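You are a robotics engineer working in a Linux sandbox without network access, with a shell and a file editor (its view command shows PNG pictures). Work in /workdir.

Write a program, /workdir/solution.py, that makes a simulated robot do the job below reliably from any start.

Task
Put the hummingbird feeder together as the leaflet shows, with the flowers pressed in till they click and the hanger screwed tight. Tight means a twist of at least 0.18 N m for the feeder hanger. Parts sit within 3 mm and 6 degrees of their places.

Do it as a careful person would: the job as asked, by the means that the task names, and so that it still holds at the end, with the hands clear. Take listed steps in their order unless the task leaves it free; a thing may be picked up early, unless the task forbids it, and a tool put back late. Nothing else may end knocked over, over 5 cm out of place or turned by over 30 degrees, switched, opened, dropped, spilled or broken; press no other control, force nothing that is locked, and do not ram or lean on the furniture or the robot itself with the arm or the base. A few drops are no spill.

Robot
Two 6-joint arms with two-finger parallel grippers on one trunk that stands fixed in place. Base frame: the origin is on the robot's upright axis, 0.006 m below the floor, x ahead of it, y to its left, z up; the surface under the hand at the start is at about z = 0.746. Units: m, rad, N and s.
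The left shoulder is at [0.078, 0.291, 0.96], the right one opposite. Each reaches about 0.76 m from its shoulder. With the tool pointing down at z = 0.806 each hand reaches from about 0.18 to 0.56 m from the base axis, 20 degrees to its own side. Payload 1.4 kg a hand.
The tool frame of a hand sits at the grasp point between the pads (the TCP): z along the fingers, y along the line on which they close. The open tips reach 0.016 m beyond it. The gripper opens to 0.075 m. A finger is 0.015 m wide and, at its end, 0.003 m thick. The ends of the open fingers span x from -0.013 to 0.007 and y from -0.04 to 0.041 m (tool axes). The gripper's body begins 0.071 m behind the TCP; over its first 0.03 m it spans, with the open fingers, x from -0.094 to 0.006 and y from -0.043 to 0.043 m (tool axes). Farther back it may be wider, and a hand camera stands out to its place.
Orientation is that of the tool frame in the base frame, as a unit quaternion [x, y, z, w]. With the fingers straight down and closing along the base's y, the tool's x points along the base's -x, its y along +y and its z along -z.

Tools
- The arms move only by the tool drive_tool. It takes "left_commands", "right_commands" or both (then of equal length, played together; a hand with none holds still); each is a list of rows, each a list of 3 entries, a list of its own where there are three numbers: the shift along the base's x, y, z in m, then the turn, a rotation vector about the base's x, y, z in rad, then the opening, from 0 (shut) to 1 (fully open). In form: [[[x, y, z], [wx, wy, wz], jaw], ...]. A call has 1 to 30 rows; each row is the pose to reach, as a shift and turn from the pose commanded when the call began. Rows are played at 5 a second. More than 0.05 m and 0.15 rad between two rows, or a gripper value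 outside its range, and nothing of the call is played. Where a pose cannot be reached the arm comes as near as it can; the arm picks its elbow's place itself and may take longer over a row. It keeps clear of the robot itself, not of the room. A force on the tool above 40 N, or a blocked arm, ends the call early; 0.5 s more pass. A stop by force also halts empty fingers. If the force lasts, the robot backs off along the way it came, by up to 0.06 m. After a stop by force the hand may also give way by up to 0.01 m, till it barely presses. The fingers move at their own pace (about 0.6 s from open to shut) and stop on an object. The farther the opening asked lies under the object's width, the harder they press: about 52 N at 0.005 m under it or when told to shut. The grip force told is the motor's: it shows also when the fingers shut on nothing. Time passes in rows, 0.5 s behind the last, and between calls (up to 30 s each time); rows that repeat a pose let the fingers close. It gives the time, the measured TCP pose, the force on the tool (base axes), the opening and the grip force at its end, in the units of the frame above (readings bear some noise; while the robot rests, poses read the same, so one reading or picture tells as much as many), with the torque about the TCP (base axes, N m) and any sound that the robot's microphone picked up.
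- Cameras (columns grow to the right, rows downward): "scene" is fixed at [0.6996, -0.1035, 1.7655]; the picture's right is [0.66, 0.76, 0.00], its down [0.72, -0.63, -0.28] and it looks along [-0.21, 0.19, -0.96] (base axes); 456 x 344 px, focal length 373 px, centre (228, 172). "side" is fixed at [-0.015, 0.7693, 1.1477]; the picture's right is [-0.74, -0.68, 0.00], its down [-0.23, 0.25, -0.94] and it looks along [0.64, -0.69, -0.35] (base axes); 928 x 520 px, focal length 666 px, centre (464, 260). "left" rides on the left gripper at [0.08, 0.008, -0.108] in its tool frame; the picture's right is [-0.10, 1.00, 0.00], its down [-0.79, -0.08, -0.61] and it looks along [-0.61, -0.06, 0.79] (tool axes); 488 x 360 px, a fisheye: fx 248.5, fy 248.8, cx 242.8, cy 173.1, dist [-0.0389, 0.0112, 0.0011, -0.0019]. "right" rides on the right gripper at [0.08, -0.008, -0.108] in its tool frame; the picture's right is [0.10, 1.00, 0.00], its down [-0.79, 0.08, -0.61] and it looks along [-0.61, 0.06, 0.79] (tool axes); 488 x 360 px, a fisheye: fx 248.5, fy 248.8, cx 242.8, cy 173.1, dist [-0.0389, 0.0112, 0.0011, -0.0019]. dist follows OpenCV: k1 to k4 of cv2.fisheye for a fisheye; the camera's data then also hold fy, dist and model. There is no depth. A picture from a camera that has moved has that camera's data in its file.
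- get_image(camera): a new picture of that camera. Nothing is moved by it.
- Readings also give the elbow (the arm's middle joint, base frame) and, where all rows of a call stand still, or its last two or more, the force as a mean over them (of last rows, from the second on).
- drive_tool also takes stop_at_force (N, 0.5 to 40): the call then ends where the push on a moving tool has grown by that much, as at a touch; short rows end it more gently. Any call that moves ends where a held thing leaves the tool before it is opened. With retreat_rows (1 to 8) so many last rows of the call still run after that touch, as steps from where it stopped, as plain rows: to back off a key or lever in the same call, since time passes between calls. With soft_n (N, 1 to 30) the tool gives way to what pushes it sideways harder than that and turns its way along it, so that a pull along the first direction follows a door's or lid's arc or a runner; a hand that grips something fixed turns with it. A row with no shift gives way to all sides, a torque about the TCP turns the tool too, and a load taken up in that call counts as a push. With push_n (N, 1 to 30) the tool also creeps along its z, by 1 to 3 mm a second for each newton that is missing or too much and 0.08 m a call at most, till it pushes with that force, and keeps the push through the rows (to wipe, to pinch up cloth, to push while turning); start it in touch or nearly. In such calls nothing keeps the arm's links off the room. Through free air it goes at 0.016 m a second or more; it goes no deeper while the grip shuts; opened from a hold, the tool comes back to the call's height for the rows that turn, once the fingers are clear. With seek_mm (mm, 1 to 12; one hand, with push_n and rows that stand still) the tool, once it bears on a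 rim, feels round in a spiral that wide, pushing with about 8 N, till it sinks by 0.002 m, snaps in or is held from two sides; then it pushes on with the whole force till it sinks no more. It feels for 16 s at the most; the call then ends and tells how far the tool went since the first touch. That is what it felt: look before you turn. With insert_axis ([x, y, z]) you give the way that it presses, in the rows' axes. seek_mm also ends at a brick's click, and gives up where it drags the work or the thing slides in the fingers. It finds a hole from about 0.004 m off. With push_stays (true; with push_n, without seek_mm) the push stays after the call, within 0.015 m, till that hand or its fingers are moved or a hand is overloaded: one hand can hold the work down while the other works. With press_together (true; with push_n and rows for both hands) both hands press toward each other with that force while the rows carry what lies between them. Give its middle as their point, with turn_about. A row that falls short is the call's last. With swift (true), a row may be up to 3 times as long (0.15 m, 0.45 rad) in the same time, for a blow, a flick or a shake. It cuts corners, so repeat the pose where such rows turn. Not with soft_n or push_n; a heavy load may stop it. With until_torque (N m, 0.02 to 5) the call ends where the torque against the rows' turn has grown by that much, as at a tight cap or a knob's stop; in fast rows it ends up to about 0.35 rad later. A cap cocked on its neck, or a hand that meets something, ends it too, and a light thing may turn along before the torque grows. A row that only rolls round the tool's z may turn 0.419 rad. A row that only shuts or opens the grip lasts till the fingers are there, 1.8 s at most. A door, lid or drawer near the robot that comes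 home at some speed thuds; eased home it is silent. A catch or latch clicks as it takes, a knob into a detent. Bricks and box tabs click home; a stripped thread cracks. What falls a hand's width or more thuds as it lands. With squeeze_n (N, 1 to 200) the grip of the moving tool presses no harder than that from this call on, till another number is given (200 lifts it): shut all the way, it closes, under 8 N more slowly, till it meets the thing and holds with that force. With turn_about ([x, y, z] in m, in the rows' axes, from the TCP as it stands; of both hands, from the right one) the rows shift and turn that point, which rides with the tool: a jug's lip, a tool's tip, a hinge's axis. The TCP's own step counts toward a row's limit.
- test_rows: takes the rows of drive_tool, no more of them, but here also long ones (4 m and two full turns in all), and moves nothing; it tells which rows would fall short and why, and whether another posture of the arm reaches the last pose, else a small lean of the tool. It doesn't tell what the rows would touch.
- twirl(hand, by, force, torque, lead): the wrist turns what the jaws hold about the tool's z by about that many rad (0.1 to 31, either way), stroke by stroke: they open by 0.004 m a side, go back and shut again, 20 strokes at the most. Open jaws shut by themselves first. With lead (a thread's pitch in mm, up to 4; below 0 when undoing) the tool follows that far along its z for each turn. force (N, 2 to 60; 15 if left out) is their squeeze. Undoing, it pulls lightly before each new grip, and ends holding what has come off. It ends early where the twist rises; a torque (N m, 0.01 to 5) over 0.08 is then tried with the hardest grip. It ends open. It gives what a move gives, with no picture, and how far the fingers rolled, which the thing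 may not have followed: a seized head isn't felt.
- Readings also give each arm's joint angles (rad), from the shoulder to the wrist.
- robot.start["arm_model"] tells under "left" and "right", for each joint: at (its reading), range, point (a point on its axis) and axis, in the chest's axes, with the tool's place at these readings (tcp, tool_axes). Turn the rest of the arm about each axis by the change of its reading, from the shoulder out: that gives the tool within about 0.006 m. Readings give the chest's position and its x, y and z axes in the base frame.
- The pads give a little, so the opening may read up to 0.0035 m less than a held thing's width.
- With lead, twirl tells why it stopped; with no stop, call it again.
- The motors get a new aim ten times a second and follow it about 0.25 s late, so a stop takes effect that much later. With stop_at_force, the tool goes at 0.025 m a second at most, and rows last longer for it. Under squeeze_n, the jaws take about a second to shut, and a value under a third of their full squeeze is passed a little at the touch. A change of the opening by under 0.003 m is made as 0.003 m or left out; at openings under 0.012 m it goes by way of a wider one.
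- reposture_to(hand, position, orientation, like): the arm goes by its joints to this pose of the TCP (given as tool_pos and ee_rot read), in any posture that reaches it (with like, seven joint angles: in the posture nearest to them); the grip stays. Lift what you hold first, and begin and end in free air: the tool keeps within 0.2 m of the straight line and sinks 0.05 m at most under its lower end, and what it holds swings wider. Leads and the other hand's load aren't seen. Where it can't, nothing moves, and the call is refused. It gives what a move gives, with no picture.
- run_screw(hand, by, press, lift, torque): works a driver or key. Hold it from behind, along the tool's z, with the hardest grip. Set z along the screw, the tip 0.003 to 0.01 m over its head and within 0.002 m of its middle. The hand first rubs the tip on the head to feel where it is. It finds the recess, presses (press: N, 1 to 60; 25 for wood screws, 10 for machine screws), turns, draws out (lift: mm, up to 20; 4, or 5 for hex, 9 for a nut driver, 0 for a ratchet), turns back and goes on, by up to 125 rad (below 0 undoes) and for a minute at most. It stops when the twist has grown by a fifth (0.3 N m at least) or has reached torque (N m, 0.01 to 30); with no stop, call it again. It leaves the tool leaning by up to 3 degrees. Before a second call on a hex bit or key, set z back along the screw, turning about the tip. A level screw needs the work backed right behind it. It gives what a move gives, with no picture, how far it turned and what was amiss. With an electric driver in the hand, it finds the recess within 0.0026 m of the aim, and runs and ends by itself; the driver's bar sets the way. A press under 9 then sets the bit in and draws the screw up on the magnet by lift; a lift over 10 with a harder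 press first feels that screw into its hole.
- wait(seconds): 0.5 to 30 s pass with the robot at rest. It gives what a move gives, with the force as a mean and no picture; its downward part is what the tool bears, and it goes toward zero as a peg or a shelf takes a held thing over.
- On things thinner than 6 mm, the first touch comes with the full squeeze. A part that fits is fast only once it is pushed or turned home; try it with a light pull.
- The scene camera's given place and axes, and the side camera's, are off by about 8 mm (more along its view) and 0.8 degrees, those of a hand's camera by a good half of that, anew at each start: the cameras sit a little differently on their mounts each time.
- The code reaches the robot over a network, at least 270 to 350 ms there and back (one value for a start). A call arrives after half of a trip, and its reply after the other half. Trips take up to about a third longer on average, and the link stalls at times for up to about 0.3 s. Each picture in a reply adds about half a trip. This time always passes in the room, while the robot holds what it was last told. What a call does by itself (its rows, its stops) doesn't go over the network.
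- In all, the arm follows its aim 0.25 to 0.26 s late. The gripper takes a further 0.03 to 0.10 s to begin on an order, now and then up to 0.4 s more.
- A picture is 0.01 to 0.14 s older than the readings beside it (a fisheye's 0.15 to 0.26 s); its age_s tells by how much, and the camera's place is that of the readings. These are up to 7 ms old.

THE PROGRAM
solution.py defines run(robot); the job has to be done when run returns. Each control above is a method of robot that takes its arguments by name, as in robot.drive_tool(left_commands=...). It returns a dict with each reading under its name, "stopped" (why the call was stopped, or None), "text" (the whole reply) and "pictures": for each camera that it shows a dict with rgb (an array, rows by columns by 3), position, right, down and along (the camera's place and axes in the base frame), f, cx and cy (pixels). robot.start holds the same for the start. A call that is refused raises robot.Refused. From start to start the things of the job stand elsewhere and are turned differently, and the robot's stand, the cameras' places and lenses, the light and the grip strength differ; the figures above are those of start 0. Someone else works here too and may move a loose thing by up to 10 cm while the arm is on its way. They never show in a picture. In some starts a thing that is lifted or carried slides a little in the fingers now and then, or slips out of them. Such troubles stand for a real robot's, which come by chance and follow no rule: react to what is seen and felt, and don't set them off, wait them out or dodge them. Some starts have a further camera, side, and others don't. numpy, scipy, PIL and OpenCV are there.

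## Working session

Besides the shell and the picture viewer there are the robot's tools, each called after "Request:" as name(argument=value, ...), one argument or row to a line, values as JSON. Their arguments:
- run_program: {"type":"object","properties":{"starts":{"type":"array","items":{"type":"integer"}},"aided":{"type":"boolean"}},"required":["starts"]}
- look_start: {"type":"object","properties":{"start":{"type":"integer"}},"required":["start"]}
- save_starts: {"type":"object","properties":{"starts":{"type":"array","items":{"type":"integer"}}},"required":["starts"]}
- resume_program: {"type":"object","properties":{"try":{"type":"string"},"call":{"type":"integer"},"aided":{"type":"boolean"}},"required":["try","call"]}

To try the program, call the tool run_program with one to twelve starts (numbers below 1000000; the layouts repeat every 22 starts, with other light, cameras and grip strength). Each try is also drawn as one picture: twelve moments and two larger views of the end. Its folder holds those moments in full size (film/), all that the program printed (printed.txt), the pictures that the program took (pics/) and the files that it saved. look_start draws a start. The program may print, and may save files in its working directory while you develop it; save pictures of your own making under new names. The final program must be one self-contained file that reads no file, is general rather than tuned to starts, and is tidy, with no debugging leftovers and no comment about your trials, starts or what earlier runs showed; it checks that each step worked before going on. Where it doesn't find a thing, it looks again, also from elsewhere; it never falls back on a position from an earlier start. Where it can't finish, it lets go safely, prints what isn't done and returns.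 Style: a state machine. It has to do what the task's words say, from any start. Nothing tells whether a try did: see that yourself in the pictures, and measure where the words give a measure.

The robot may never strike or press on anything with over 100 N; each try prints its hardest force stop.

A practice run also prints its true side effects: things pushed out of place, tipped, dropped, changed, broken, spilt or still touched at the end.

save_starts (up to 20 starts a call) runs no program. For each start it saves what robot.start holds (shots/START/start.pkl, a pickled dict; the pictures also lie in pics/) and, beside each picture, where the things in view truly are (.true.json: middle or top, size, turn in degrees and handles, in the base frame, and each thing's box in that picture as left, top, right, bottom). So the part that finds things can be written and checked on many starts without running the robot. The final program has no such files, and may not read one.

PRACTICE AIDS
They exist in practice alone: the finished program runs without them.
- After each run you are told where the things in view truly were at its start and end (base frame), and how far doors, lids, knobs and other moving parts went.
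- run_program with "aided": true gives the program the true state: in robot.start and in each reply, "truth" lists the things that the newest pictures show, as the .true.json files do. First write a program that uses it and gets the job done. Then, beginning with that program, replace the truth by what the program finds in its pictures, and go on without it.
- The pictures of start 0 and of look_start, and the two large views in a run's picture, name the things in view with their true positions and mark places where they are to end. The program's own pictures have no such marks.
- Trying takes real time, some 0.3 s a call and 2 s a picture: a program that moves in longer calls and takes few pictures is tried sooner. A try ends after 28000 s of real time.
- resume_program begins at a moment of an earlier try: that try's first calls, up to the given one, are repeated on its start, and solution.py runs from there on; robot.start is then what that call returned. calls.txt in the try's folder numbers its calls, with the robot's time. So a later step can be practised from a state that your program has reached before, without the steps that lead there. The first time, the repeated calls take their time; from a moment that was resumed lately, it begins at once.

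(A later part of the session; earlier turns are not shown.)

```bash
cd /workdir; cat src/i_job.py
```

```text
# ---------------------------------------------------------------------------
# The state machine
# ---------------------------------------------------------------------------
class State(Enum):
    SURVEY = "survey"            # find the large things and calibrate the arms on them
    SEARCH = "search"            # inspect unexplained colour; sweep the table for what is missing
    CHOOSE = "choose"            # take the leaflet's next step
    APPROACH = "approach"        # plan a grasp and look at the part from just above it
    RAKE = "rake"                # draw a part nearer that is too far away to grasp
    GRASP = "grasp"
    CARRY = "carry"              # to the feeder, or to a free spot for a better grasp
    SET_DOWN = "set_down"
    INSERT = "insert"            # over the rod, into a port or onto the stud
    VERIFY = "verify"            # see that the part sits in its place
    PRESS = "press"              # a flower, till it clicks
    SCREW = "screw"              # the hanger, by one stroke
    CHECK = "check"              # look the finished feeder over
    RECOVER = "recover"
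    GIVE_UP = "give_up"
    DONE = "done"


# Heights (mm) over its seat: where a part's foot meets a rim on its way down, and where that way ends.
DESCENTS = {COVER: (58, 46, -1), FLOWER: (10.7, 4), GUARD: (27, 15, -1), HANGER: (11, 4)}
# Places that together cover the table: arm, bearing (degrees, outward) and distance.
SWEEP = [(hand, *place) for hand in HANDS for place in
         ((-35, 0.3), (-35, 0.55), (-10, 0.62), (-5, 0.42), (15, 0.6), (10, 0.22), (35, 0.45), (70, 0.32))]
TIGHT = 0.25                     # N m, with a margin over the 0.18 that is asked
MAX_SETBACKS, MAX_STEPS = 25, 500


class Job(Rig):
    """Each state is a method that does one step, checks it and returns the next state."""

    def __init__(self, robot):
        super().__init__(robot)
        self.arms = list(self.world.arms.values())
        self.arm, self.part = self.arms[0], None         # the arm at work, and the part that it works on
        self.pick = self.goal = None                     # the holds in which that is taken and let go
        self.planned, self.proper = None, True           # the pose that the pick is for; False: a mere pinch
        self.dish_place = None                           # where the dish is being moved to
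        self.clues, self.inspected, self.swept = [], [], 0
        self.screwed, self.twists = 0.0, [0.0]           # how far the hanger has turned, and against what
        self.setbacks = 0

    def run(self):
        state = State.SURVEY
        for _ in range(MAX_STEPS):
            if state is State.DONE:
                return
            try:
                state = getattr(self, state.value)()
            except Setback as setback:
                print(f"{state.value}: {setback}")
                self.setbacks += 1
                state = State.RECOVER if self.setbacks < MAX_SETBACKS else State.GIVE_UP
        self.give_up()

    @property
    def dish(self):
        return self.world.one(DISH)

    @property
    def holding(self):
        return self.part in self.world.parts and self.part.holder is self.arm

    def jostled(self, shift, turn):
        """Allows for the feeder having slid (mm) and turned (degrees) under a touch."""
        self.world.loosen(self.dish, spread_of([shift, shift, 0], [0, 0, turn]))
        for cover in (part for part in self.world.all(COVER) if part.holder is self.dish):
            self.world.loosen(cover, spread_of([0.2, 0.2, 0], [0, 0, turn]))

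    # -- finding the parts ---------------------------------------------------
    def survey(self):
        world = self.world
        for camera in ("scene", *HANDS):
            if not world.all(RACK):
                self.scout(camera)
        for arm in sorted(self.arms, key=lambda arm: -arm.side * arm.tool[1, 3]):
            self.park(arm)
        self.clues = self.scout("scene").clues()
        for arm in self.arms:
            marks = [world.middle(part) for part in world.parts if part.shape in (DISH, COVER, RACK)]
            marks = sorted(marks, key=arm.kinematics.distance) or [np.array([0.45, 0.15 * arm.side, world.table])]
            for opening in (45 * MM, FULL_OPENING):
                self.open(arm, opening)
                world.see_fingers(self.picture(arm.name))
            for mark, distance, swing in zip((marks[:2] * 3), (0.32, 0.26, 0.22), (0, -0.3, 0.4)):
                scout = self.view(mark, [arm], distance, swing * arm.side)
                if scout:
                    world.see_fingers(scout.picture)
        return State.SEARCH

    def fresh(self, clues, inspected):
        """The clues that have not been inspected and that no known part accounts for."""
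        small = [part for part in self.world.parts if part.shape.extent < 0.05]
        return [clue for clue in clues if all(norm((clue - place)[:2]) > 0.02 for place in inspected)
                and all(norm((clue - self.world.middle(part))[:2]) > part.shape.extent + 6 * MM for part in small)]

    def inspect(self, clue):
        """Looks at a clue, and from other sides too while it stays unexplained."""
        self.inspected.append(clue)
        for swing in (0, 0.9, -0.9):
            scout = self.view(clue, self.arms, 0.19, swing)
            if not scout or all(norm((other - clue)[:2]) > 0.05 for other in self.fresh(scout.clues(), [])):
                break

    def search(self):
        world = self.world
        self.clues = sorted(self.fresh(self.clues, self.inspected), key=lambda clue: norm(clue - self.arm.tool[:3, 3]))
        if self.clues and world.missing():
            self.inspect(self.clues[0])
            return State.SEARCH
        stuck = any(all(part.done for part in world.all(shape)) for shape in [RACK, DISH] + world.unfinished()[:1])
        if self.swept < len(SWEEP) * (2 if stuck else bool(world.missing() and self.part is None)):
            if self.swept % 8 == 0:
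                for arm in self.arms:
                    self.park(arm)
                self.clues, self.inspected = self.scout("scene").clues(), []
            hand, bearing, distance = SWEEP[self.swept % len(SWEEP)]
            arm, self.swept = world.arms[hand], self.swept + 1
            place = arm.kinematics.base + distance * rot(EZ * bearing * DEG * arm.side)[:, 0]
            scout = self.view(np.r_[place[:2], world.table], [arm], 0.28)
            self.clues += scout.clues() if scout else []
            world.fallen.update(shape for shape in world.missing() if shape in SEATS)
            return State.SEARCH
        if stuck:
            return State.GIVE_UP
        self.swept = 0
        return State.CHOOSE

    # -- choosing what to do -------------------------------------------------
    def choose(self):
        world = self.world
        if not world.unfinished():
            return State.CHECK
        self.clues = self.fresh(self.scout("scene").clues(), self.inspected)
        parts = [part for part in world.all(world.unfinished()[0]) if not part.done]
        if self.clues or not parts:
            return State.SEARCH
        self.part = min(parts, key=lambda part: (
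            part.holder is None, len(part.failures) // 3, world.rests(part),
            world.reach(world.middle(part)) + 0.1 * tilt_of(world.pose(part))))
        if self.part.holder is not None:
            return State.VERIFY
        unladen = world.rests(self.part) and not any(hanger.holder for hanger in world.all(HANGER))
        self.dish_place = self.better_dish_place() if unladen and len(self.dish.failures) < 4 else None
        if self.dish_place is not None:
            self.part = self.dish
        return State.APPROACH

    def better_dish_place(self):
        """A free place where the feeder is much easier to work on, or None."""
        world, relief = self.world, Relief(self.world, 1.5 * MM, self.dish)
        places = np.vstack([world.middle(self.dish)[:2], world.table_places()])
        room, reach = relief.room(places), world.reach(places)
        cost = over(reach, 0.39, 0.03) + over(0.31, reach, 0.03) + over(0.15, room, 0.035)
        cost += sum(over(0.27, (at[:2] - places) @ way[:2], 0.03) for at, way in world.walls())
        cost += over(norm(places - places[0], axis=1), 0.1, 0.3)
        cost[1:][room[1:] < 0.11] = np.inf
        for part in (part for part in world.parts if part.shape in SEATS and not part.done):
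            ways = [over(arm.kinematics.distance(places), 0.42, 0.12) for arm in self.arms
                    if arm.kinematics.distance(world.middle(part)) < 0.62]
            cost += np.min([np.full(len(places), 2.0)] + ways, 0)
            near = norm(places - world.middle(part)[:2], axis=1) < DISH.radius + part.shape.extent + 0.06
            cost += 4 * max(len(part.failures) - 1, 0) * near
        return places[cost.argmin()] if cost.min() < cost[0] - (3 if COVER in world.unfinished() else 6) else None

    def planner(self):
        """A planner for the part that knows the holds in which it can reach its goal."""
        world, shape = self.world, self.part.shape
        planner = Planner(world, self.part)
        if shape is DISH:
            planner.add_goals(planner.holds(DISH.resting(self.dish_place, world.table, 0)))
            return planner
        for holder, point in world.seats(shape):
            at = pose(apply(world.pose(holder), point))
            if shape is HANGER:          # upright, with room for a half turn clockwise
                for arm in self.arms:
                    yaws = arm.kinematics.bearing(at[:3, 3]) + np.array([90, 45, 0, -45, -90]) * DEG
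                    holds = [hold for hold in planner.holds(at, yaws, [0.0]) if hold.arm is arm]
                    planner.add_goals([holds[0].dearer(holds[2].cost)] if len(holds) == len(yaws) else [])
            else:                        # tipped forward, so that the camera sees under the part
                holds = planner.holds(at, pitches=np.arange(0, 46, 5) * DEG)
                solids, gap = world.solids([self.part]), apply(at, circle(7, DESCENTS[shape][0] + 3, 8))
                for hold in holds:
                    blind = hidden_by(solids, (hold.tool @ hold.arm.mount)[:3, 3], gap).any()
                    planner.add_goals([hold.dearer(((hold.pitch - 20 * DEG) / (18 * DEG))**2 + 3 * blind)])
        return planner

    # -- moving a part -------------------------------------------------------
    def approach(self):
        world, part, planner = self.world, self.part, self.planner()
        self.pick, self.proper = planner.best_pick(), True
        if part is not self.dish and (self.pick is None or self.pick.cost > 5):
            for rough in filter(None, (planner.best_haul(), planner.best_rake())):
                if self.pick is None or rough.cost < self.pick.cost - 1:
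                    self.pick, self.proper = rough, False
        if self.pick is None:
            raise Setback(f"no way to take up the {part.shape.name}")
        self.arm, self.planned = self.pick.arm, world.pose(part)
        self.servos[self.arm].opening = min(self.pick.opening + 14 * MM, FULL_OPENING)
        self.travel(self.arm, moved(self.pick.tool, EZ * HOVER))
        scout = self.scout(self.arm.name)
        if part in world.parts and scout.hides(part):
            raise Setback(f"the {part.shape.name} cannot be seen from here")
        if part not in world.parts or not scout.support(part):
            self.lose(part)
            raise Setback(f"the {part.shape.name} is not where it was")
        change = step_to(self.planned, world.pose(part))
        if (norm(change[:3]) > 6 * MM or angle_between(self.planned[:3, 2], world.pose(part)[:3, 2]) > 10 * DEG
                or not self.clear(self.grasp_pose(), self.pick.opening)):
            return State.APPROACH
        return State.RAKE if self.pick.grip is RAKE_GRIP else State.GRASP

    def clear(self, tool, opening):
        return Relief(self.world, 0, self.part).clearance(tool[None], gripper_at(opening).points)[0] > 0

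    def lose(self, part):
        """Forgets a part's place, and has the search begin there."""
        self.clues, self.inspected = [np.r_[self.world.middle(part)[:2], self.world.table + 0.015]], []
        if part.shape is not DISH:
            self.world.remove(part)
            self.world.fallen.add(part.shape)

    def grasp_pose(self):
        """The planned grasp, carried over to where the part is now seen."""
        now, lever = self.world.pose(self.part), EZ * self.pick.grip.height
        turn = turn_onto(self.planned[:3, 2], now[:3, 2])[2] if abs(now[2, 2]) < 0.7 and self.proper else 0.0
        return self.pick._replace(point=self.pick.point + apply(now, lever) - apply(self.planned, lever),
                                  yaw=self.pick.yaw + turn).tool

    def rake(self):
        world, part, arm = self.world, self.part, self.arm
        self.servos[arm].opening = 0.0
        for height in (18 * MM, 9 * MM):
            self.settle(arm, moved(self.grasp_pose(), EZ * height), 2 * MM, 3)
            self.look(arm, part)
        tool, reach = self.grasp_pose(), world.reach(world.middle(part))
        way = -0.05 * rot(EZ * self.pick.yaw)[:, 0]
        self.glide(arm, tool, 0.003, free=False)
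        self.bear_down(arm, 1.2)
        self.glide(arm, moved(tool, way), 0.005, push=1.2, free=False)
        self.bear_down(arm, 0)
        self.rise(arm, HOVER)
        world.put_down(part, moved(world.pose(part), way), 8)
        if not self.scout(arm.name).support(part) or world.reach(world.middle(part)) > reach - 0.01:
            raise Setback(f"the {part.shape.name} has not slid along with the fingertips")
        return State.CHOOSE

    def grasp(self):
        world, part, arm = self.world, self.part, self.arm
        self.servos[arm].opening = self.pick.opening
        for height, tolerance in ((16 * MM, 2.5 * MM), (0, 1.2 * MM)):
            for _ in range(3):
                self.settle(arm, moved(self.grasp_pose(), EZ * height), tolerance, 4)
                seen = self.look(arm, part)[part].support > 0.4
                miss = step_to(arm.tool, moved(self.grasp_pose(), EZ * height))[:3]
                if not seen or norm(miss) < 2 * tolerance:
                    break
            if not seen or norm(miss) > 3 * tolerance:
                raise Setback(f"the {part.shape.name} is not between the fingers")
        self.shut(arm)
        if not self.grips(part.shape):
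            raise Setback(f"the fingers missed the {part.shape.name}")
        self.take(part)
        self.rise(arm, 0.03)
        self.look(arm, part)
        self.goal = None
        return State.CARRY if self.proper else State.SET_DOWN

    def grips(self, shape):
        """Whether the fingers' opening fits this shape."""
        return 0.35 * GRIPS[shape].width < self.arm.width < GRIPS[shape].width + (3 if self.proper else 8) * MM

    def take(self, part):
        """The shut fingers have centred the part between them."""
        self.world.attach(part, self.arm)
        self.world.loosen(part, spread_of([0.8, 1.5, 0.8], [1.5, 1.5, 1.5], self.arm.tool[:3, :3]))
        if part.shape is FLOWER:
            part.spin_known = False
            self.world.loosen(part, spread_of([0] * 3, [2, 2, 10], self.world.pose(part)[:3, :3]))

    def carry(self):
        local = self.part.local
        slid = wrap(np.arctan2(-local[0, 2], -local[2, 2]) - self.pick.pitch + self.pick.tilt)
        held = self.pick._replace(pitch=self.pick.pitch + slid * (abs(slid) > 6 * DEG))
        self.goal, final = self.planner().best_release(held)
        if self.goal is None:
            raise Setback(f"no place for the {self.part.shape.name} as it is held")
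        return State.INSERT if final and self.part is not self.dish else State.SET_DOWN

    def plumb(self, hold):
        """The pose of the part in the hand when it has the hold's tilt and place."""
        at = hold.tool @ self.part.local
        at = pose(axes=rot(turn_onto(at[:3, 2], -tool_axes(hold.yaw, hold.tilt)[:, 2])) @ at[:3, :3])
        return moved(at, hold.point - at[:3, 2] * hold.grip.height)

    def watch(self):
        """Scouts from over the goal; the part in the hand may have slid on the way."""
        world, part, arm = self.world, self.part, self.arm
        world.loosen(part, spread_of([0.7, 0.3, 0.7], [1, 3, 1], arm.tool[:3, :3]))
        scout = self.scout(arm.name)
        if not scout.support(part):
            self.look(arm, part)
        if not self.grips(part.shape):
            raise Setback(f"the {part.shape.name} has left the fingers")
        return scout

    def set_down(self):
        world, part, arm = self.world, self.part, self.arm
        height = self.pick.point[2] - apply(self.pick.tool, self.load_points(arm))[:, 2].min()
        hold = self.goal or Planner(world, part).best_drop(self.pick, height + 2 * MM, np.inf)
        if hold is None:
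            raise Setback(f"no free place for the {part.shape.name}")

        def tool(height):
            at = self.plumb(hold) @ inv(part.local) if self.goal else hold.tool
            return moved(at, EZ * (world.table + height - apply(at, self.load_points(arm))[:, 2].min()))

        self.travel(arm, tool(0.03))
        self.watch()
        if self.headroom(arm, tool(0)) < -6 * MM:
            raise Setback("the place to set down is taken")
        self.glide(arm, tool(5 * MM))
        self.glide(arm, tool(0), 0.003, free=False)
        world.attach(part, None)
        self.open(arm, hold.opening)
        self.rise(arm, HOVER)
        at = world.pose(part)
        foot, fall = apply(at, part.shape.points), part.shape.rest_near(at) - tilt_of(at)
        world.put_down(part, turned(at, unit(cross(EZ, at[:3, 2])) * fall, foot[foot[:, 2].argmin()]), 4)
        if not self.scout(arm.name).support(part) and part in world.parts:
            self.view(world.middle(part), self.arms)
        return State.CHOOSE

    # -- putting the feeder together -----------------------------------------
    def insert(self):
        world, part, arm, hold = self.world, self.part, self.arm, self.goal
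        seat = min(world.seats(part.shape), key=lambda seat: norm(apply(world.pose(seat[0]), seat[1]) - hold.point))
        if part.shape is COVER:          # a port over a spoke, as in the leaflet
            spin = inv(world.pose(self.dish)) @ self.plumb(hold)
            hold = hold._replace(yaw=hold.yaw - wrap(np.arctan2(spin[1, 0], spin[0, 0]), 18 * DEG))
        *rims, end = DESCENTS[part.shape]
        top = rims[0] + 5

        def tool(height):
            place = apply(world.pose(seat[0]), seat[1]) + EZ * height * MM
            return pose(place, self.plumb(hold)[:3, :3]) @ inv(part.local)

        self.travel(arm, tool(top + 20))
        scout = self.watch()
        feeder = [thing for thing in world.parts if thing is self.dish or thing.rides_on(self.dish)]
        if seat[0] not in feeder or not any(map(scout.support, feeder)):
            raise Setback("the feeder is not where it was")
        if norm((tool(0)[:3, 3] - hold.tool[:3, 3])[:2]) > 0.025:
            return State.CARRY
        for _ in range(4):
            for tries in (1, 2):
                self.settle(arm, tool(top), 1 * MM, tries)
                self.look(arm, part, self.dish)
            self.settle(arm, tool(top), 1 * MM, 3)
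            if all(self.feel_in(arm, tool(rim)) for rim in rims):
                self.glide(arm, tool(end), free=False)
                if step_to(tool(end), arm.tool)[2] < 3.5 * MM:
                    break
            self.glide(arm, moved(arm.tool, EZ * step_to(arm.tool, tool(top + 4))[2]))
            self.jostled(3, 3)
            world.loosen(part, spread_of([0.7] * 3, [1, 3, 1], arm.tool[:3, :3]))
        else:
            raise Setback(f"the {part.shape.name} does not go in")
        self.jostled(3, 3)
        if part.shape is HANGER:
            self.screwed, self.twists = 0.0, [0.0]
            return State.SCREW
        world.put_in(part, seat, 1.5)
        self.open(arm, hold.opening)
        self.rise(arm, 0.025 if part.shape is FLOWER else HOVER)
        return State.VERIFY

    def seated(self, part, fits):
        """Whether the part has been seen in its place on the feeder."""
        height = SEATS[part.shape] + (PORTS[0, 2] if part.shape is FLOWER else 0)
        return (part in fits and fits[part].good and tilt_of(part.local) < 5 * DEG
                and abs(part.local[2, 3] - height) < (4 if part.shape is HANGER and not part.done else 2.5) * MM)

    def verify(self):
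        world, part = self.world, self.part
        fits = self.look(self.arm, self.dish)
        for swing in (0, 0.8):
            if not self.seated(part, fits):
                scout = self.view(world.middle(part), self.arms, 0.17, swing)
                fits = scout.fits if scout else fits
        if not self.seated(part, fits):
            self.lose(part)
            raise Setback(f"the {part.shape.name} is not in its place")
        part.done = part.shape in (COVER, GUARD) or part.clicked
        return State.CHOOSE if part.done else State.PRESS if part.shape is FLOWER else State.SCREW

    def press(self):
        world, flower = self.world, self.part
        holds = Planner(world, flower).holds(world.pose(flower), pitches=np.arange(15, 46, 5) * DEG)
        if not holds:
            raise Setback("no way to press the flower")
        hold = min(holds, key=lambda hold: hold.cost + hold.pitch
                   + norm(step_to(hold.arm.tool, hold.tool) * [9, 9, 9, 1, 1, 1]))
        arm = self.arm = hold.arm

        def tool(height):            # the edge of the shut fingertips over the flower's middle
            top = apply(world.pose(flower), EZ * FLOWER.height) + EZ * height
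            return pose(top, hold.tool[:3, :3]) @ pose(np.array([-6, 0, -16]) * MM)

        self.servos[arm].opening = 0.0
        self.travel(arm, tool(0.022))
        self.settle(arm, tool(8 * MM), 1.5 * MM)
        self.glide(arm, tool(-1 * MM), 0.003, free=False)
        for push in (7, 11, 15, 20, 25, 29):
            self.bear_down(arm, push)
            flower.clicked = "snap" in " ".join(self.sounds).split("pop")[-1]
            if flower.clicked:
                break
        self.bear_down(arm, 0)
        self.sounds.clear()
        self.rise(arm, 0.03)
        self.open(arm, 60 * MM)
        self.jostled(3, 4)
        world.loosen(flower, spread_of([0.3, 0.3, 1], [1, 1, 3]))
        flower.presses += 1
        if not self.seated(flower, self.look(arm, self.dish)):
            return State.VERIFY
        if not flower.clicked and flower.presses < 2:
            raise Setback("the flower has not clicked")
        flower.done = True
        return State.CHOOSE

    def screw(self):
        world, hanger = self.world, self.part
        arm = self.arm = hanger.holder if self.holding else min(
            self.arms, key=lambda arm: arm.kinematics.distance(world.middle(self.dish)) - 0.1 * (arm is self.arm))
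        bearing, seat = arm.kinematics.bearing(world.middle(self.dish)), (self.dish, EZ * SEATS[HANGER])

        def tool(angle):
            proud = max(3 * MM - self.screwed / (2 * np.pi) * MM, 0)
            point = apply(world.pose(self.dish), seat[1] + EZ * (proud + GRIPS[HANGER].height))
            return Hold(point, bearing + angle * DEG, 0.0, 0.0, GRIPS[HANGER]).tool

        def turn(start, end, push, offset=np.eye(4)):
            angles = np.linspace(start, end, int(abs(end - start) / 7) + 2)[1:]
            path = [arm.joints_for(tool(angle) @ offset) for angle in angles]
            self.follow(arm, path + path[-1:], push, free=False)

        if not self.holding:
            self.servos[arm].opening = 44 * MM
            if norm(step_to(arm.tool, tool(90)) * [1, 1, 1, 0.05, 0.05, 0.05]) > 0.015:
                self.travel(arm, moved(tool(90), EZ * 0.08))
                self.look(arm, self.dish)
            self.settle(arm, tool(90), 1.5 * MM)
            self.shut(arm)
            if not self.grips(HANGER):
                raise Setback("the fingers missed the hanger")
        grip = inv(arm.tool) @ world.pose(hanger)
        offset = pose(-apply(grip, EZ * GRIPS[HANGER].height) * [1, 0, 0])
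        world.put_in(hanger, seat, 1.5)

        # Once the thread has caught, a firm push keeps the dish from turning along.
        angle, push = 90, 9 if self.screwed < 2.5 * np.pi else 28 if self.screwed < 8.5 * np.pi else 33
        self.bear_down(arm, push)
        while angle > -90 and not hanger.done:
            step = min(60 if push < 20 else 30 if self.twists[-1] < TIGHT / 2 else 12, angle + 90)
            turn(angle, angle - step, push, offset)
            angle, self.screwed = angle - step, self.screwed + step * DEG
            self.twists.append(arm.moment[2])
            hanger.done = sum(twist > TIGHT for twist in self.twists[-4:]) >= 2
        self.bear_down(arm, 0)
        self.open(arm, 44 * MM)
        self.jostled(4, 10)
        self.dish.spin_known = False
        if hanger.done:
            self.rise(arm, 0.09)
            return State.CHOOSE
        if self.screwed > 16 * np.pi:
            raise Setback("the hanger does not come tight")
        turn(angle, 90, 0)
        self.look(arm, self.dish)
        return State.SCREW

    def check(self):
        world = self.world
        unseen = [part for part in world.parts if part.done]
        for swing in (0, 0.9, -0.9):
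            scout = self.view(world.middle(self.dish), self.arms, 0.22, swing) if unseen else None
            unseen = [part for part in unseen if not (scout and self.seated(part, scout.fits))]
        for part in unseen:
            part.done = part.clicked     # a flower that has clicked is in, unless its port is seen to be empty
        if world.unfinished():
            raise Setback(f"the {world.unfinished()[0].name} is not seen in its place")
        for arm in self.arms:
            self.park(arm)
        silent = sum(not flower.clicked for flower in world.all(FLOWER))
        print(f"Not done: no click was heard from {silent} of the flowers" if silent else "The feeder is put together.")
        return State.DONE

    # -- when things go wrong ------------------------------------------------
    def lift_clear(self):
        headroom = self.headroom(self.arm, self.arm.tool)
        if headroom < 0.02:
            self.rise(self.arm, min(0.03 - headroom, 0.1))

    def recover(self):
        world, part, arm = self.world, self.part, self.arm
        if part is None:
            return State.SURVEY
        part.failures.append(self.pick.tool if self.pick else arm.tool)
        self.jostled(2, 2)
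        world.forget_spins(self.dish)
        self.bear_down(arm, 0)
        if self.holding and self.grips(part.shape):
            self.lift_clear()
            self.scout("scene")
            self.goal = None
            return State.SET_DOWN
        if self.holding:
            if part is self.dish:
                world.put_down(part, DISH.resting(world.middle(part), world.table, 0, rotvec(world.pose(part))[2]), 10)
            self.lose(part)
        self.open(arm, max(arm.width, GRIPS[part.shape].width + 12 * MM))
        self.lift_clear()
        if part in world.parts:
            scout = self.view(world.middle(part), self.arms, swing=0.5 * (-1)**len(part.failures))
            if scout and part.holder is None and not scout.support(part):
                self.lose(part)
        elif self.clues:
            scout = self.view(self.clues.pop(), [arm], 0.24)
            self.clues = scout.clues() if scout else []
        return State.SEARCH

    def give_up(self):
        """Lowers what is held till it rests on something, lets go and clears the hands."""
        arm = self.arm
        try:
            if self.holding:
                self.glide(arm, moved(arm.tool, -EZ * max(self.headroom(arm, arm.tool), 0)), free=False)
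                self.world.attach(self.part, None)
            self.open(arm, arm.width + 15 * MM)
            self.lift_clear()
            for arm in self.arms:
                self.park(arm)
        except Setback as setback:
            print(f"give_up: {setback}")
        print("Not done: " + ", ".join(shape.name for shape in self.world.unfinished()))
        return State.DONE


def run(robot):
    Job(robot).run()
```

```bash
cd /workdir; cat src/h_rig.py
```

```text
# ---------------------------------------------------------------------------
# Moving and looking
# ---------------------------------------------------------------------------
FULL_OPENING = 75 * MM
GENTLE_SQUEEZE, FULL_SQUEEZE = 22, 200


class Setback(Exception):
    """A step did not work."""


class Servo:
    """Turns wanted joint readings into rows, allowing for the joints' friction and softness."""

    SLACK = np.array([2.0, 6.5, 2.5, 4.5, 4.0, 4.0]) * 1e-3      # rad by which a joint trails
    GIVE = 1 / np.array([80, 80, 80, 10, 10, 10])                # rad for each N m

    def __init__(self, arm):
        self.arm, self.kinematics = arm, arm.kinematics
        self.opening, self.trim = FULL_OPENING, np.zeros(6)
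        self.restart()

    def restart(self):
        """Takes the measured pose as the commanded one, till the next few moves tell better."""
        self.moves = 0
        self.command, self.aim = self.arm.reading, self.kinematics.solve(self.arm.reading)[0]
        self.lag, self.push = np.zeros(6), 0.0

    def commands(self, path, push):
        """The poses to command for a path, none farther from the last than a row can go."""
        commands = [self.command]
        for joints, self.push in zip(path, np.linspace(self.push, push, len(path) + 1)[1:]):
            self.lag = np.clip(self.lag + 2 * (joints - self.aim), -self.SLACK, self.SLACK)
            self.aim, last = joints, commands[-1]
            strain = -self.push * self.GIVE * self.kinematics.jacobian(joints)[2]
            step = step_to(last, self.kinematics.chain(joints + self.lag + self.trim + strain)[0])
            count = int(max(norm(step[:3]) / 0.048, norm(step[3:]) / 0.145)) + 1
            commands += [moved(last, step * (i + 1) / count) for i in range(count)]
        return commands[1:]

    def rows(self, commands):
        steps, self.command = [step_to(self.command, command) for command in commands], commands[-1]
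        jaw = float(np.clip(self.opening / FULL_OPENING, 0, 1))
        return [[step[:3].tolist(), step[3:].tolist(), jaw] for step in steps]

    def correct(self):
        """Learns from where a move through free air has ended."""
        self.moves += 1
        if self.moves <= 3:
            miss = step_to(self.kinematics.chain(self.aim)[0], self.arm.reading)
            self.command = moved(self.command, miss / (self.moves + 0.5))
        else:
            miss = self.aim - self.kinematics.solve(self.arm.reading)[0]
            self.trim = np.clip(self.trim + 0.25 * np.clip(miss, -0.012, 0.012), -0.04, 0.04)


class Rig:
    """Drives the arms and takes pictures, and keeps the world up to date."""

    def __init__(self, robot):
        self.robot, self.world = robot, World(robot.start)
        self.servos = {arm: Servo(arm) for arm in self.world.arms.values()}
        self.sounds = []

    def call(self, control, **arguments):
        try:
            reply = getattr(self.robot, control)(**arguments)
        except self.robot.Refused as refusal:
            raise Setback(f"{control} was refused: {refusal}") from refusal
        if control != "get_image":
            self.world.read(reply)
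        if reply.get("heard"):
            self.sounds.append(str(reply["heard"]))
        return reply

    def picture(self, camera):
        picture = Picture(camera, self.call("get_image", camera=camera)["pictures"][camera])
        if camera in HANDS:
            arm = self.world.arms[camera]
            arm.reading = picture.given @ inv(arm.given_mount)
        self.world.aim(picture)
        return picture

    def look(self, arm, *loose):
        """Learns from a hand's picture; the parts named may have shifted a little."""
        world, picture = self.world, self.picture(arm.name)
        fits = world.see(picture)
        for part in (part for part in loose if part in fits and not fits[part].good):
            held = part.holder is arm
            shift = spread_of([4, 1.5, 4], [4, 15, 8], arm.tool[:3, :3]) if held else spread_of([6, 6, 1], [1, 1, 6])
            fit = world.match(picture, part, shift)
            if fit.good:
                world.loosen(part, shift)
                world.accept(part, fit)
                fits[part] = fit
        return fits

    def scout(self, camera):
        return Scout(self.world, self.picture(camera)).update()

    def drive(self, arm, commands, **options):
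        reply = self.call("drive_tool", **{arm.name + "_commands": self.servos[arm].rows(commands)}, **options)
        if reply["stopped"]:
            self.servos[arm].restart()
            raise Setback(reply["stopped"])
        return reply

    def follow(self, arm, path, push=0.0, free=True):
        """Drives through joint readings, a row for each, while the downward push (N) changes evenly."""
        commands = self.servos[arm].commands(path, push)
        for i in range(0, len(commands), 30):
            self.drive(arm, commands[i:i + 30])
        if free and norm(arm.force) < 4:
            self.servos[arm].correct()

    def bear_down(self, arm, push):
        self.follow(arm, [self.servos[arm].aim] * 4, push, free=False)

    def open(self, arm, opening):
        self.servos[arm].opening = min(opening, FULL_OPENING)
        for _ in range(3):
            self.drive(arm, [self.servos[arm].command])
            if abs(arm.width - self.servos[arm].opening) < 2 * MM:
                break

    def shut(self, arm):
        """Shuts the fingers gently, and then firmly."""
        self.servos[arm].opening = 0.0
        for _ in range(3):
            reply = self.drive(arm, [self.servos[arm].command] * 3, squeeze_n=GENTLE_SQUEEZE)
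            if reply[arm.name + "_grasp_force"] > 0.6 * GENTLE_SQUEEZE:
                break
        self.drive(arm, [self.servos[arm].command] * 2, squeeze_n=FULL_SQUEEZE)

    def glide(self, arm, tool, pace=0.008, **options):
        """Goes straight to a true pose, by at most the pace in a row."""
        kinematics = arm.kinematics
        origin = kinematics.chain(self.servos[arm].aim)[0]
        step = step_to(origin, arm.reading_for(tool))
        count = int(1.5 * max(norm(step[:3]) / pace, norm(step[3:]) / 0.1)) + 2
        shares = (1 - np.cos(np.linspace(0, np.pi, count + 1)[1:])) / 2
        return self.follow(arm, kinematics.solve(np.array([moved(origin, step * s) for s in shares]))[0], **options)

    def settle(self, arm, tool, tolerance=1.0 * MM, tries=5):
        """Glides to a pose and corrects the place till it is within the tolerance (twice that in height)."""
        for _ in range(tries):
            self.glide(arm, tool, 0.005)
            if norm(step_to(arm.tool, tool)[:3] * [1, 1, 0.5]) < tolerance:
                break

    def feel_in(self, arm, tool):
        """Lowers a part past the rim that it meets at this pose; if it catches, it circles under a light push."""
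        centre = moved(tool, -EZ * 2.2 * MM)
        self.glide(arm, moved(tool, -EZ * 5 * MM), 0.003, free=False)
        for radius in (0, 4, -5, 6, -7, 8, None):
            miss = step_to(tool, arm.tool)[:3]
            if miss[2] < -3.5 * MM or radius is None:
                return miss[2] < -3.5 * MM
            centre = moved(centre, np.clip(-0.5 * miss, -2 * MM, 2 * MM) * [1, 1, 0])
            shifts = [*circle(abs(radius), 0, 10 if radius else 2)[::-1 if radius < 0 else 1], np.zeros(3)]
            self.follow(arm, [arm.joints_for(moved(centre, shift)) for shift in shifts], 2.3, free=False)

    def load_points(self, arm):
        """Points on the gripper and on what it carries, in the tool frame."""
        points = [gripper_at(round(width, 3)).points for width in {arm.width, max(arm.width, self.servos[arm].opening)}]
        for part in self.world.parts:
            if part.rides_on(arm):
                points.append(apply(inv(arm.tool) @ self.world.pose(part), [np.zeros(3), *part.shape.points]))
        return np.vstack(points)

    def headroom(self, arm, tool):
        """How far the gripper and its load would be over what lies beneath them."""
        return Relief(self.world, 0).clearance(tool[None], self.load_points(arm))[0]

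    def raised(self, arm, tool, height):
        """Joint readings for the tool lifted to that height, drawn in or tipped up as needed."""
        ahead = rot(EZ * arm.kinematics.bearing(tool[:3, 3]))
        rise = max(height - tool[2, 3], 0)
        stretch = max(arm.kinematics.distance(tool[:3, 3]) - 0.6, 0)
        tool = moved(tool, -ahead[:, 0] * min(stretch, 2 * rise))
        changes = sorted(((inward, tip) for inward in np.arange(-0.06, 0.2, 0.02) for tip in np.arange(0, 1.2, 0.15)),
                         key=lambda c: abs(c[0]) + 0.15 * c[1])
        joints, room = arm.posture(np.array([moved(tool, np.r_[EZ * rise - inward * ahead[:, 0], -tip * ahead[:, 1]])
                                             for inward, tip in changes]))
        return joints[(room > min(0.03, rise)).argmax()]

    def route(self, arm, tool):
        """Joint readings along the lowest clear way, up, across and down, to a true pose."""
        goal, room = arm.posture(tool)
        if room < -0.06:
            raise Setback(f"the {arm.name} arm cannot reach there")
        tight, roomy, points = Relief(self.world, 1.5 * MM), Relief(self.world, 14 * MM), self.load_points(arm)
        ends = tight.clearance(np.array([arm.tool, tool]), points)
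        for order, height in product(range(3), min(arm.tool[2, 3], tool[2, 3]) + np.arange(0, 0.3, 0.02)):
            up, down = self.raised(arm, arm.tool, height), self.raised(arm, tool, height)
            corners = [arm.joints, up, (up, np.r_[up[0], down[1:]], np.r_[down[0], up[1:]])[order], down, goal]
            joints = [arm.joints]
            for a, b in zip(corners, corners[1:]):
                steps = np.array([arm.kinematics.jacobian(q) @ (b - a) for q in np.linspace(a, b, 4)])
                count = max(norm(steps[:, :3], axis=1).max() / 0.035, norm(steps[:, 3:], axis=1).max() / 0.125)
                joints += list(np.linspace(a, b, 4 * int(count + 0.9) + 1)[1:])
            tools = np.array([arm.stand @ arm.kinematics.chain(q + arm.errors[Arm.OFFSET])[0] for q in joints])
            away = np.array([norm(tools[:, :2, 3] - end[:2, 3], axis=1)
                             + 0.05 * norm(tools[:, :3, :3] - end[:3, :3], axis=(1, 2)) for end in tools[[0, -1]]])
            ends = np.minimum(ends, tight.clearance(tools[[0, -1]], points))
            wanted = np.minimum(0.025, (ends[:, None] - 3 * MM + 0.2 * away).min(0))
            if ((tight.clearance(tools, points) > wanted).all()
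                    and (roomy.clearance(tools[away.min(0) > 0.09], points) > 0).all()):
                return joints[4:-1:4] + joints[-2:-1] + [arm.joints_for(tool)] * 2
        raise Setback(f"no clear way for the {arm.name} arm")

    def travel(self, arm, tool):
        """Brings the other arm out of the way, and this one to a true pose."""
        self.park(self.world.arms[OTHER[arm.name]])
        self.follow(arm, self.route(arm, tool))

    def rise(self, arm, by):
        """Goes straight up, as far as the arm can go of this distance."""
        heights = np.arange(by, 0, -0.005)
        room = arm.posture(np.array([moved(arm.tool, EZ * height) for height in heights]))[1]
        self.glide(arm, moved(arm.tool, EZ * heights[(room > -0.04).argmax() if room.max() > -0.04 else -1]))

    def park(self, arm):
        """Folds the arm, turned as far outward as the wall allows."""
        tools = [pose(arm.kinematics.base + rot(EZ * bearing) @ [0.2, 0, 0.07], tool_axes(bearing, 22 * DEG))
                 for bearing in np.array([36, 24, 12, 0]) * DEG * arm.side]
        if all(norm((tool - arm.tool)[:3, 3]) > 0.04 for tool in tools):
            clear = (tool for tool in tools if all((at - tool[:3, 3]) @ way > 0.15 for at, way in self.world.walls()))
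            self.follow(arm, self.route(arm, next(clear, tools[-1])))

    def view(self, place, arms, distance=0.2, swing=0.0):
        """Points a hand camera at a place from about this distance, and scouts its picture."""
        relief, views = Relief(self.world, 20 * MM), []
        for arm, far, side, rise in product(arms, (0, 0.04, 0.08, 0.14, 0.2), (0, -0.5, 0.5), range(25, 80, 9)):
            bearing = arm.kinematics.bearing(place)
            yaw = bearing + swing + side
            eye = place - (distance + far) * tool_axes(yaw, (90 - rise) * DEG)[:, 2]
            axes = tool_axes(yaw, (67 - rise) * DEG)
            tool = pose(eye - axes @ arm.mount[:3, 3], axes)
            joints, room = arm.posture(tool)
            if room > 0.08 and joints[2] > 0.9 and arm.keeps_apart(tool) and tool[2, 3] > relief.table + 0.085:
                cost = far / 0.04 + 2 * abs(side) + abs(rise - 52) / 12 + 3 * arm.kinematics.distance(place)
                views.append((cost, arm, tool))
        for _, arm, tool in sorted(views, key=lambda view: view[0]):
            if relief.clearance(tool[None], self.load_points(arm))[0] > 0.04:
                if not any(part.holder is arm for part in self.world.parts):
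                    self.servos[arm].opening = FULL_OPENING
                self.travel(arm, tool)
                return self.scout(arm.name)
        return None
```

```bash
cd /workdir; cat src/g_plan.py src/f_relief.py
```

```text
# ---------------------------------------------------------------------------
# Planning grasps and regrasps
#
# In a proper grasp the fingers close on a level line across a part's axis.  Pitch and tilt
# are angles about that line, so the grasp keeps their difference, its lean.
# ---------------------------------------------------------------------------
# Where a part is held: how high on its axis, how wide it is there, and that point's tool x and z.
Grip = namedtuple("Grip", "height width ahead depth")


def grips_in_mm(table):
    return {shape: Grip(*np.multiply(grip, MM)) for shape, grip in table.items()}


GRIPS = grips_in_mm({DISH: (66, 10, 0, 9), COVER: (24, 31, 0, 7), FLOWER: (21.5, 24, 0, 9.5),
                     GUARD: (12, 48, 0, 10), HANGER: (11.5, 28, 0, 8)})
FOOT_GRIPS = grips_in_mm({FLOWER: (12.3, 24, -4, 6.5), GUARD: (4, 48, -2, 7)})        # from the underside
STUD_GRIP = Grip(77.5 * MM, 5 * MM, 2 * MM, 11.5 * MM)
RAKE_GRIP = Grip(0, 0, 2 * MM, 9.5 * MM)
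# Tilts (degrees) at which a part may be let go over the table, and the tilts it then settles at.
RELEASES = {DISH: {0: 0}, COVER: {0: 0}, FLOWER: {0: 0, 75: 75, 90: 75, 100: 75},
            GUARD: {0: 0, 10: 0, 25: 0, 90: 90, 100: 90}, HANGER: {0: 0, 15: 0, 20: 0, 25: 0, 100: 100}}
YAWS = np.arange(-180, 180, 15) * DEG
PITCHES = np.arange(-40, 61, 5) * DEG
REGRASP_COST = 4.0
HOVER = 0.05


class Hold(namedtuple("Hold", "point yaw pitch tilt grip roll cost arm gap", defaults=(0.0, 0.0, None, 0.0))):
    """A way to hold a part: the point between the fingers, the tool's angles and the part's tilt."""

    @property
    def tool(self):
        axes = tool_axes(self.yaw, self.pitch, self.roll)
        return pose(self.point - axes @ [self.grip.ahead, 0, self.grip.depth], axes)

    @property
    def opening(self):
        return self.grip.width + self.gap

    @property
    def grasp(self):
        return self.arm, round((self.pitch - self.tilt) / (5 * DEG)) % 72

    def dearer(self, cost):
        return self._replace(cost=self.cost + cost)


def tilt_along(at, yaw):
    """A part's tilt, positive where its foot points along the yaw."""
    return np.arctan2(-at[0, 2] * np.cos(yaw) - at[1, 2] * np.sin(yaw), at[2, 2])


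def over(value, limit, scale):
    return (np.maximum(value - limit, 0) / scale)**2


class Planner:
    """Finds the cheapest chain of grasps that brings one part to where it is wanted."""

    def __init__(self, world, part):
        self.world, self.part, self.shape = world, part, part.shape
        self.tight, self.roomy = Relief(world, 2.5 * MM, part), Relief(world, 8 * MM, part)
        rod_covered = self.shape is DISH and any(guard.holder for guard in world.all(GUARD))
        self.grip = STUD_GRIP if rod_covered else GRIPS[self.shape]
        self.next = {}           # grasp -> (cost to the end, hold in which it is let go, whether that is the goal)

    def hold(self, at, yaw, pitch):
        tilt = tilt_along(at, yaw)
        from_foot = self.shape in FOOT_GRIPS and abs(wrap(pitch - tilt)) > 100 * DEG
        grip = FOOT_GRIPS[self.shape] if from_foot else self.grip
        return Hold(at[:3, 3] + at[:3, 2] * grip.height, yaw, pitch, tilt, grip)

    def holds(self, at, yaws=YAWS, pitches=PITCHES):
        """The ways in which the arms can hold the part at this pose."""
        return self.rate([self.hold(at, yaw, pitch) for yaw in yaws for pitch in pitches])

    def rate(self, holds):
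        """Keeps the holds that are within reach and clear, each with its arm, finger gap and cost."""
        tools = np.reshape([hold.tool for hold in holds], (-1, 4, 4))
        rooms, elbows = {}, {}
        for arm in self.world.arms.values():
            joints, room = arm.posture(np.array([tools, pose(EZ * HOVER) @ tools]))
            rooms[arm], elbows[arm] = np.minimum(room[0], room[1] + 0.04), joints[..., 2].min(0)
        some = np.flatnonzero(np.maximum(*rooms.values()) > 0.01)
        crowding, gaps = np.full(len(holds), np.inf), np.zeros(len(holds))
        for cost, relief, gap in ((0, self.roomy, 20 * MM), (1, self.tight, 16 * MM), (2.5, self.tight, 9 * MM)):
            clear = relief.clearance(tools[some], gripper_at(GRIPS[self.shape].width + gap).points) > 1.5 * MM
            crowding[some[clear]], gaps[some[clear]], some = cost, gap, some[~clear]
        rated = []
        for arm, room in rooms.items():
            for i in np.flatnonzero((room > 0.01) & (crowding < np.inf)):
                hold, bearing = holds[i], arm.kinematics.bearing(holds[i].point)
                if arm.keeps_apart(tools[i]):
                    eyes = apply(tools[i], arm.mount[:3, 3]) + np.outer([0, HOVER], EZ)
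                    blind = PLATFORM.hides(hold.point, eyes, 4 * MM).any()
                    cost = (crowding[i] + 4 * blind + 0.1 / (room[i] + 0.04) + 0.25 * wrap(hold.yaw - bearing)**2
                            + ((hold.pitch - 8 * DEG) / (45 * DEG))**4 + over(0.9, elbows[arm][i], 0.25)
                            + 1.5 * sum(norm((tools[i] - tool) * [1, 1, 1, 10]) < 0.5 for tool in self.part.failures))
                    rated.append(hold._replace(arm=arm, gap=gaps[i]).dearer(cost))
        return rated

    @cached_property
    def spots(self):
        """Some free places on the table, each the roomiest of its neighbourhood."""
        places = self.world.table_places()
        room = self.tight.room(places)
        worth = (np.minimum(room, self.shape.extent + 0.07) - 0.2 * np.abs(self.world.reach(places) - 0.35)
                 - 0.06 * norm(places - self.world.middle(self.world.one(DISH))[:2], axis=1))
        worth[room < self.shape.radius + (0.06 if self.shape is HANGER else 0.02)] = -1
        spots = []
        while len(spots) < 10 and worth.max() > -1:
            spots.append(places[worth.argmax()])
            worth[norm(places - spots[-1], axis=1) < 0.09] = -1
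        return spots

    def offer(self, hold, cost, final):
        if cost < self.next.get(hold.grasp, (np.inf,))[0]:
            self.next[hold.grasp] = cost, hold, final

    def cost_from(self, hold):
        return hold.cost + self.next.get(hold.grasp, (np.inf,))[0]

    def add_goals(self, holds):
        for hold in holds:
            self.offer(hold, hold.cost, True)

    def add_regrasps(self):
        """Adds the ways that put the part down on the table and take it up again."""
        releases = {sign * a: sign * b for a, b in RELEASES[self.shape].items() for sign in (1, -1)}
        stops = []
        for tilt, rest in releases.items():
            at = self.shape.resting((0, 0), self.world.table + 3 * MM * (tilt != rest), tilt * DEG, -np.pi / 2)
            holds = [self.hold(at, 0, pitch) for pitch in PITCHES]
            for hold in self.rate([hold._replace(point=np.array([*spot, hold.point[2]]), yaw=yaw)
                                   for spot in self.spots for yaw in YAWS for hold in holds]):
                heading = round(hold.yaw / DEG + 180 * (rest < 0)) % 360 if rest else None
                stops.append((hold, (*hold.point[:2], heading), abs(tilt - rest)))
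        for _ in range(3):
            onward = {}
            for hold, place, fall in stops:
                if not fall:
                    onward[place] = min(onward.get(place, np.inf), self.cost_from(hold))
            for hold, place, fall in stops:
                self.offer(hold, hold.cost + REGRASP_COST + (fall / 15)**2 + onward.get(place, np.inf), False)

    def best_pick(self):
        """The best proper grasp of the part where it lies, or None."""
        at = self.world.pose(self.part)
        heading = np.arctan2(at[1, 2], at[0, 2])
        holds = self.holds(at, YAWS if abs(at[2, 2]) > 0.98 else [heading, heading + np.pi])
        if min(map(self.cost_from, holds), default=0) > REGRASP_COST + 1:
            self.add_regrasps()
        return min((hold for hold in holds if self.cost_from(hold) < np.inf), key=self.cost_from, default=None)

    def best_release(self, held):
        """For a part in the hand: the hold in which to let it go, or None, and whether that is the goal."""
        if self.cost_from(held._replace(cost=0)) > REGRASP_COST + 1:
            self.add_regrasps()
        return self.next.get(held.grasp, (0, None, False))[1:]

    def pinches(self):
        """All the ways to get the part between the fingers, proper or not, the cheapest first."""
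        world, at, grip = self.world, self.world.pose(self.part), GRIPS[self.shape]
        grip = grip._replace(height={FLOWER: 15 * MM, GUARD: 8 * MM, HANGER: 9 * MM}.get(self.shape, grip.height))
        centre = apply(at, EZ * grip.height)
        bearing = min(world.arms.values(), key=lambda arm: arm.kinematics.distance(centre)).kinematics.bearing(centre)
        rolls = {FLOWER: (0, 20, 28, 36, 44), GUARD: (0, 8, 15)}.get(self.shape, (0,))
        angles = {*product(range(-180, 180, 15), range(-40, 60, 10), [0]),
                  *product((0, -8, 8, -20, 20), [20, 35, 45, *range(50, 70, 2)], {*rolls, *np.negative(rolls)})}
        holds = self.rate([
            Hold(centre + EZ * rise * MM, bearing + swing * DEG, pitch * DEG, 0,
                 grip._replace(depth=grip.depth + short * MM), roll * DEG, rise / 4 + short / 2 + (roll / 40)**2)
            for (swing, pitch, roll), rise, short in product(angles, (0, 2, 4), (0, 3))])
        for hold in sorted(holds, key=lambda hold: hold.cost):
            fingers = apply(inv(at) @ hold.tool, gripper_at(hold.opening - 4 * MM).points)
            if all(hull.distance(fingers).min() > 0 for hull in self.shape.screens):
                yield hold

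    def best_drop(self, pick, height, within):
        """The hold that sets a part down on a free place as it was picked, held so high over the table."""
        kinematics, places = pick.arm.kinematics, self.world.table_places()[::3]
        reach, way = kinematics.distance(places), norm(places - self.world.middle(self.part)[:2], axis=1)
        room = np.minimum(self.tight.room(places) - self.shape.extent * (2 if self.shape is HANGER else 1), 0.07)
        cost = over(reach, 0.4, 0.1) + over(0.3, reach, 0.05) - room / 0.02 + way / 0.2
        drops = self.rate([
            pick._replace(point=np.r_[places[i], self.world.table + height], cost=cost[i],
                          yaw=kinematics.bearing(places[i]) + swing * DEG)
            for i in sorted(np.flatnonzero((room > 0.01) & (reach < within)), key=cost.item)[:400]
            for swing in (0, -40, 40)])
        return min((drop for drop in drops if drop.arm is pick.arm), key=lambda hold: hold.cost, default=None)

    def best_haul(self):
        """For a part beyond a proper grasp: a pinch with which it can be brought to a better place."""
        at = self.world.pose(self.part)
        foot = apply(at, self.shape.points)[:, 2].min()
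        for pick in islice(self.pinches(), 10):
            if self.best_drop(pick, pick.point[2] - foot, max(self.world.reach(pick.point) - 0.05, 0.45)):
                return pick
        return None

    def best_rake(self):
        """For a part at the very end of the reach: the fingertips laid flat over its top, to draw it nearer."""
        points = apply(self.world.pose(self.part), self.shape.points)
        top = points[points[:, 2] > points[:, 2].max() - 2 * MM].mean(0) + EZ * 4 * MM
        ways = product(self.world.arms.values(), range(58, 76, 2), (-75, 75)) if self.world.reach(top) > 0.64 else []
        holds = self.rate([Hold(top, arm.kinematics.bearing(top), pitch * DEG, 0, RAKE_GRIP, roll * DEG, 8)
                           for arm, pitch, roll in ways])
        return min(holds, key=lambda hold: hold.cost, default=None)


# ---------------------------------------------------------------------------
# Free room over the table
# ---------------------------------------------------------------------------
class Relief:
    """Height map of all that is in the way; every outline has a sloping margin."""

    CELL, CORNER, CELLS, SLOPE = 2 * MM, np.array([-0.6, -1.2]), (900, 1200), 6

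    def __init__(self, world, margin, *without):
        self.table, self.margin = world.table, margin
        self.heights = np.full(self.CELLS, world.table, np.float32)
        for point, inward in world.walls():
            xs, ys = (np.float32((self.CORNER[i] + np.arange(self.CELLS[i]) * self.CELL - point[i]) * inward[i])
                      for i in (0, 1))
            np.maximum(self.heights, 100 * (xs[:, None] + ys + 0.022 + margin) + world.table, out=self.heights)
        self.add(PLATFORM.corners, slope=100)
        for arm in world.arms.values():
            self.add(circle(55, 1000, 12, arm.kinematics.base / MM))
        for part in world.parts:
            if part not in without and not any(map(part.rides_on, [*without, *world.arms.values()])):
                for corners in part.shape.solids:
                    self.add(apply(world.pose(part), corners), 40 if part.shape is LEAFLET else self.SLOPE)

    def cell(self, xy):
        return np.clip(np.rint((xy - self.CORNER) / self.CELL).astype(int), 0, np.array(self.CELLS) - 1)

    def add(self, corners, slope=SLOPE):
        """Adds a convex solid and all that lies under it."""
        hull = Hull(np.vstack([corners, corners * [1, 1, 0]]))
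        roofs, walls = hull.planes[hull.planes[:, 2] > 0.3], hull.planes[np.abs(hull.planes[:, 2]) < 1e-4]
        top = corners[:, 2].max()
        wide = self.margin + max(top - self.table, 0) / slope
        low, high = self.cell(corners[:, :2].min(0) - wide), self.cell(corners[:, :2].max(0) + wide) + 1
        xy = np.moveaxis(np.mgrid[low[0]:high[0], low[1]:high[1]], 0, -1) * self.CELL + self.CORNER
        roof = (-(xy @ roofs[:, :2].T + roofs[:, 3] - self.margin) / roofs[:, 2]).min(-1, initial=top)
        outside = np.maximum((xy @ walls[:, :2].T + walls[:, 3]).max(-1) - self.margin, 0)
        patch = self.heights[low[0]:high[0], low[1]:high[1]]
        patch[:] = np.maximum(patch, roof - slope * outside)

    def room(self, places):
        """How far each place is from the nearest thing."""
        cells = self.cell(places)
        free = (self.heights < self.table + 1 * MM).astype(np.uint8)
        return cv2.distanceTransform(free, cv2.DIST_L2, 5)[cells[:, 0], cells[:, 1]] * self.CELL

    def clearance(self, poses, points):
        """The least height of the points over the relief, for each of (N, 4, 4) poses."""
        points = points @ poses[:, :3, :3].transpose(0, 2, 1) + poses[:, None, :3, 3]
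        cells = self.cell(points[..., :2])
        return (points[..., 2] - self.heights[cells[..., 0], cells[..., 1]]).min(1)
```

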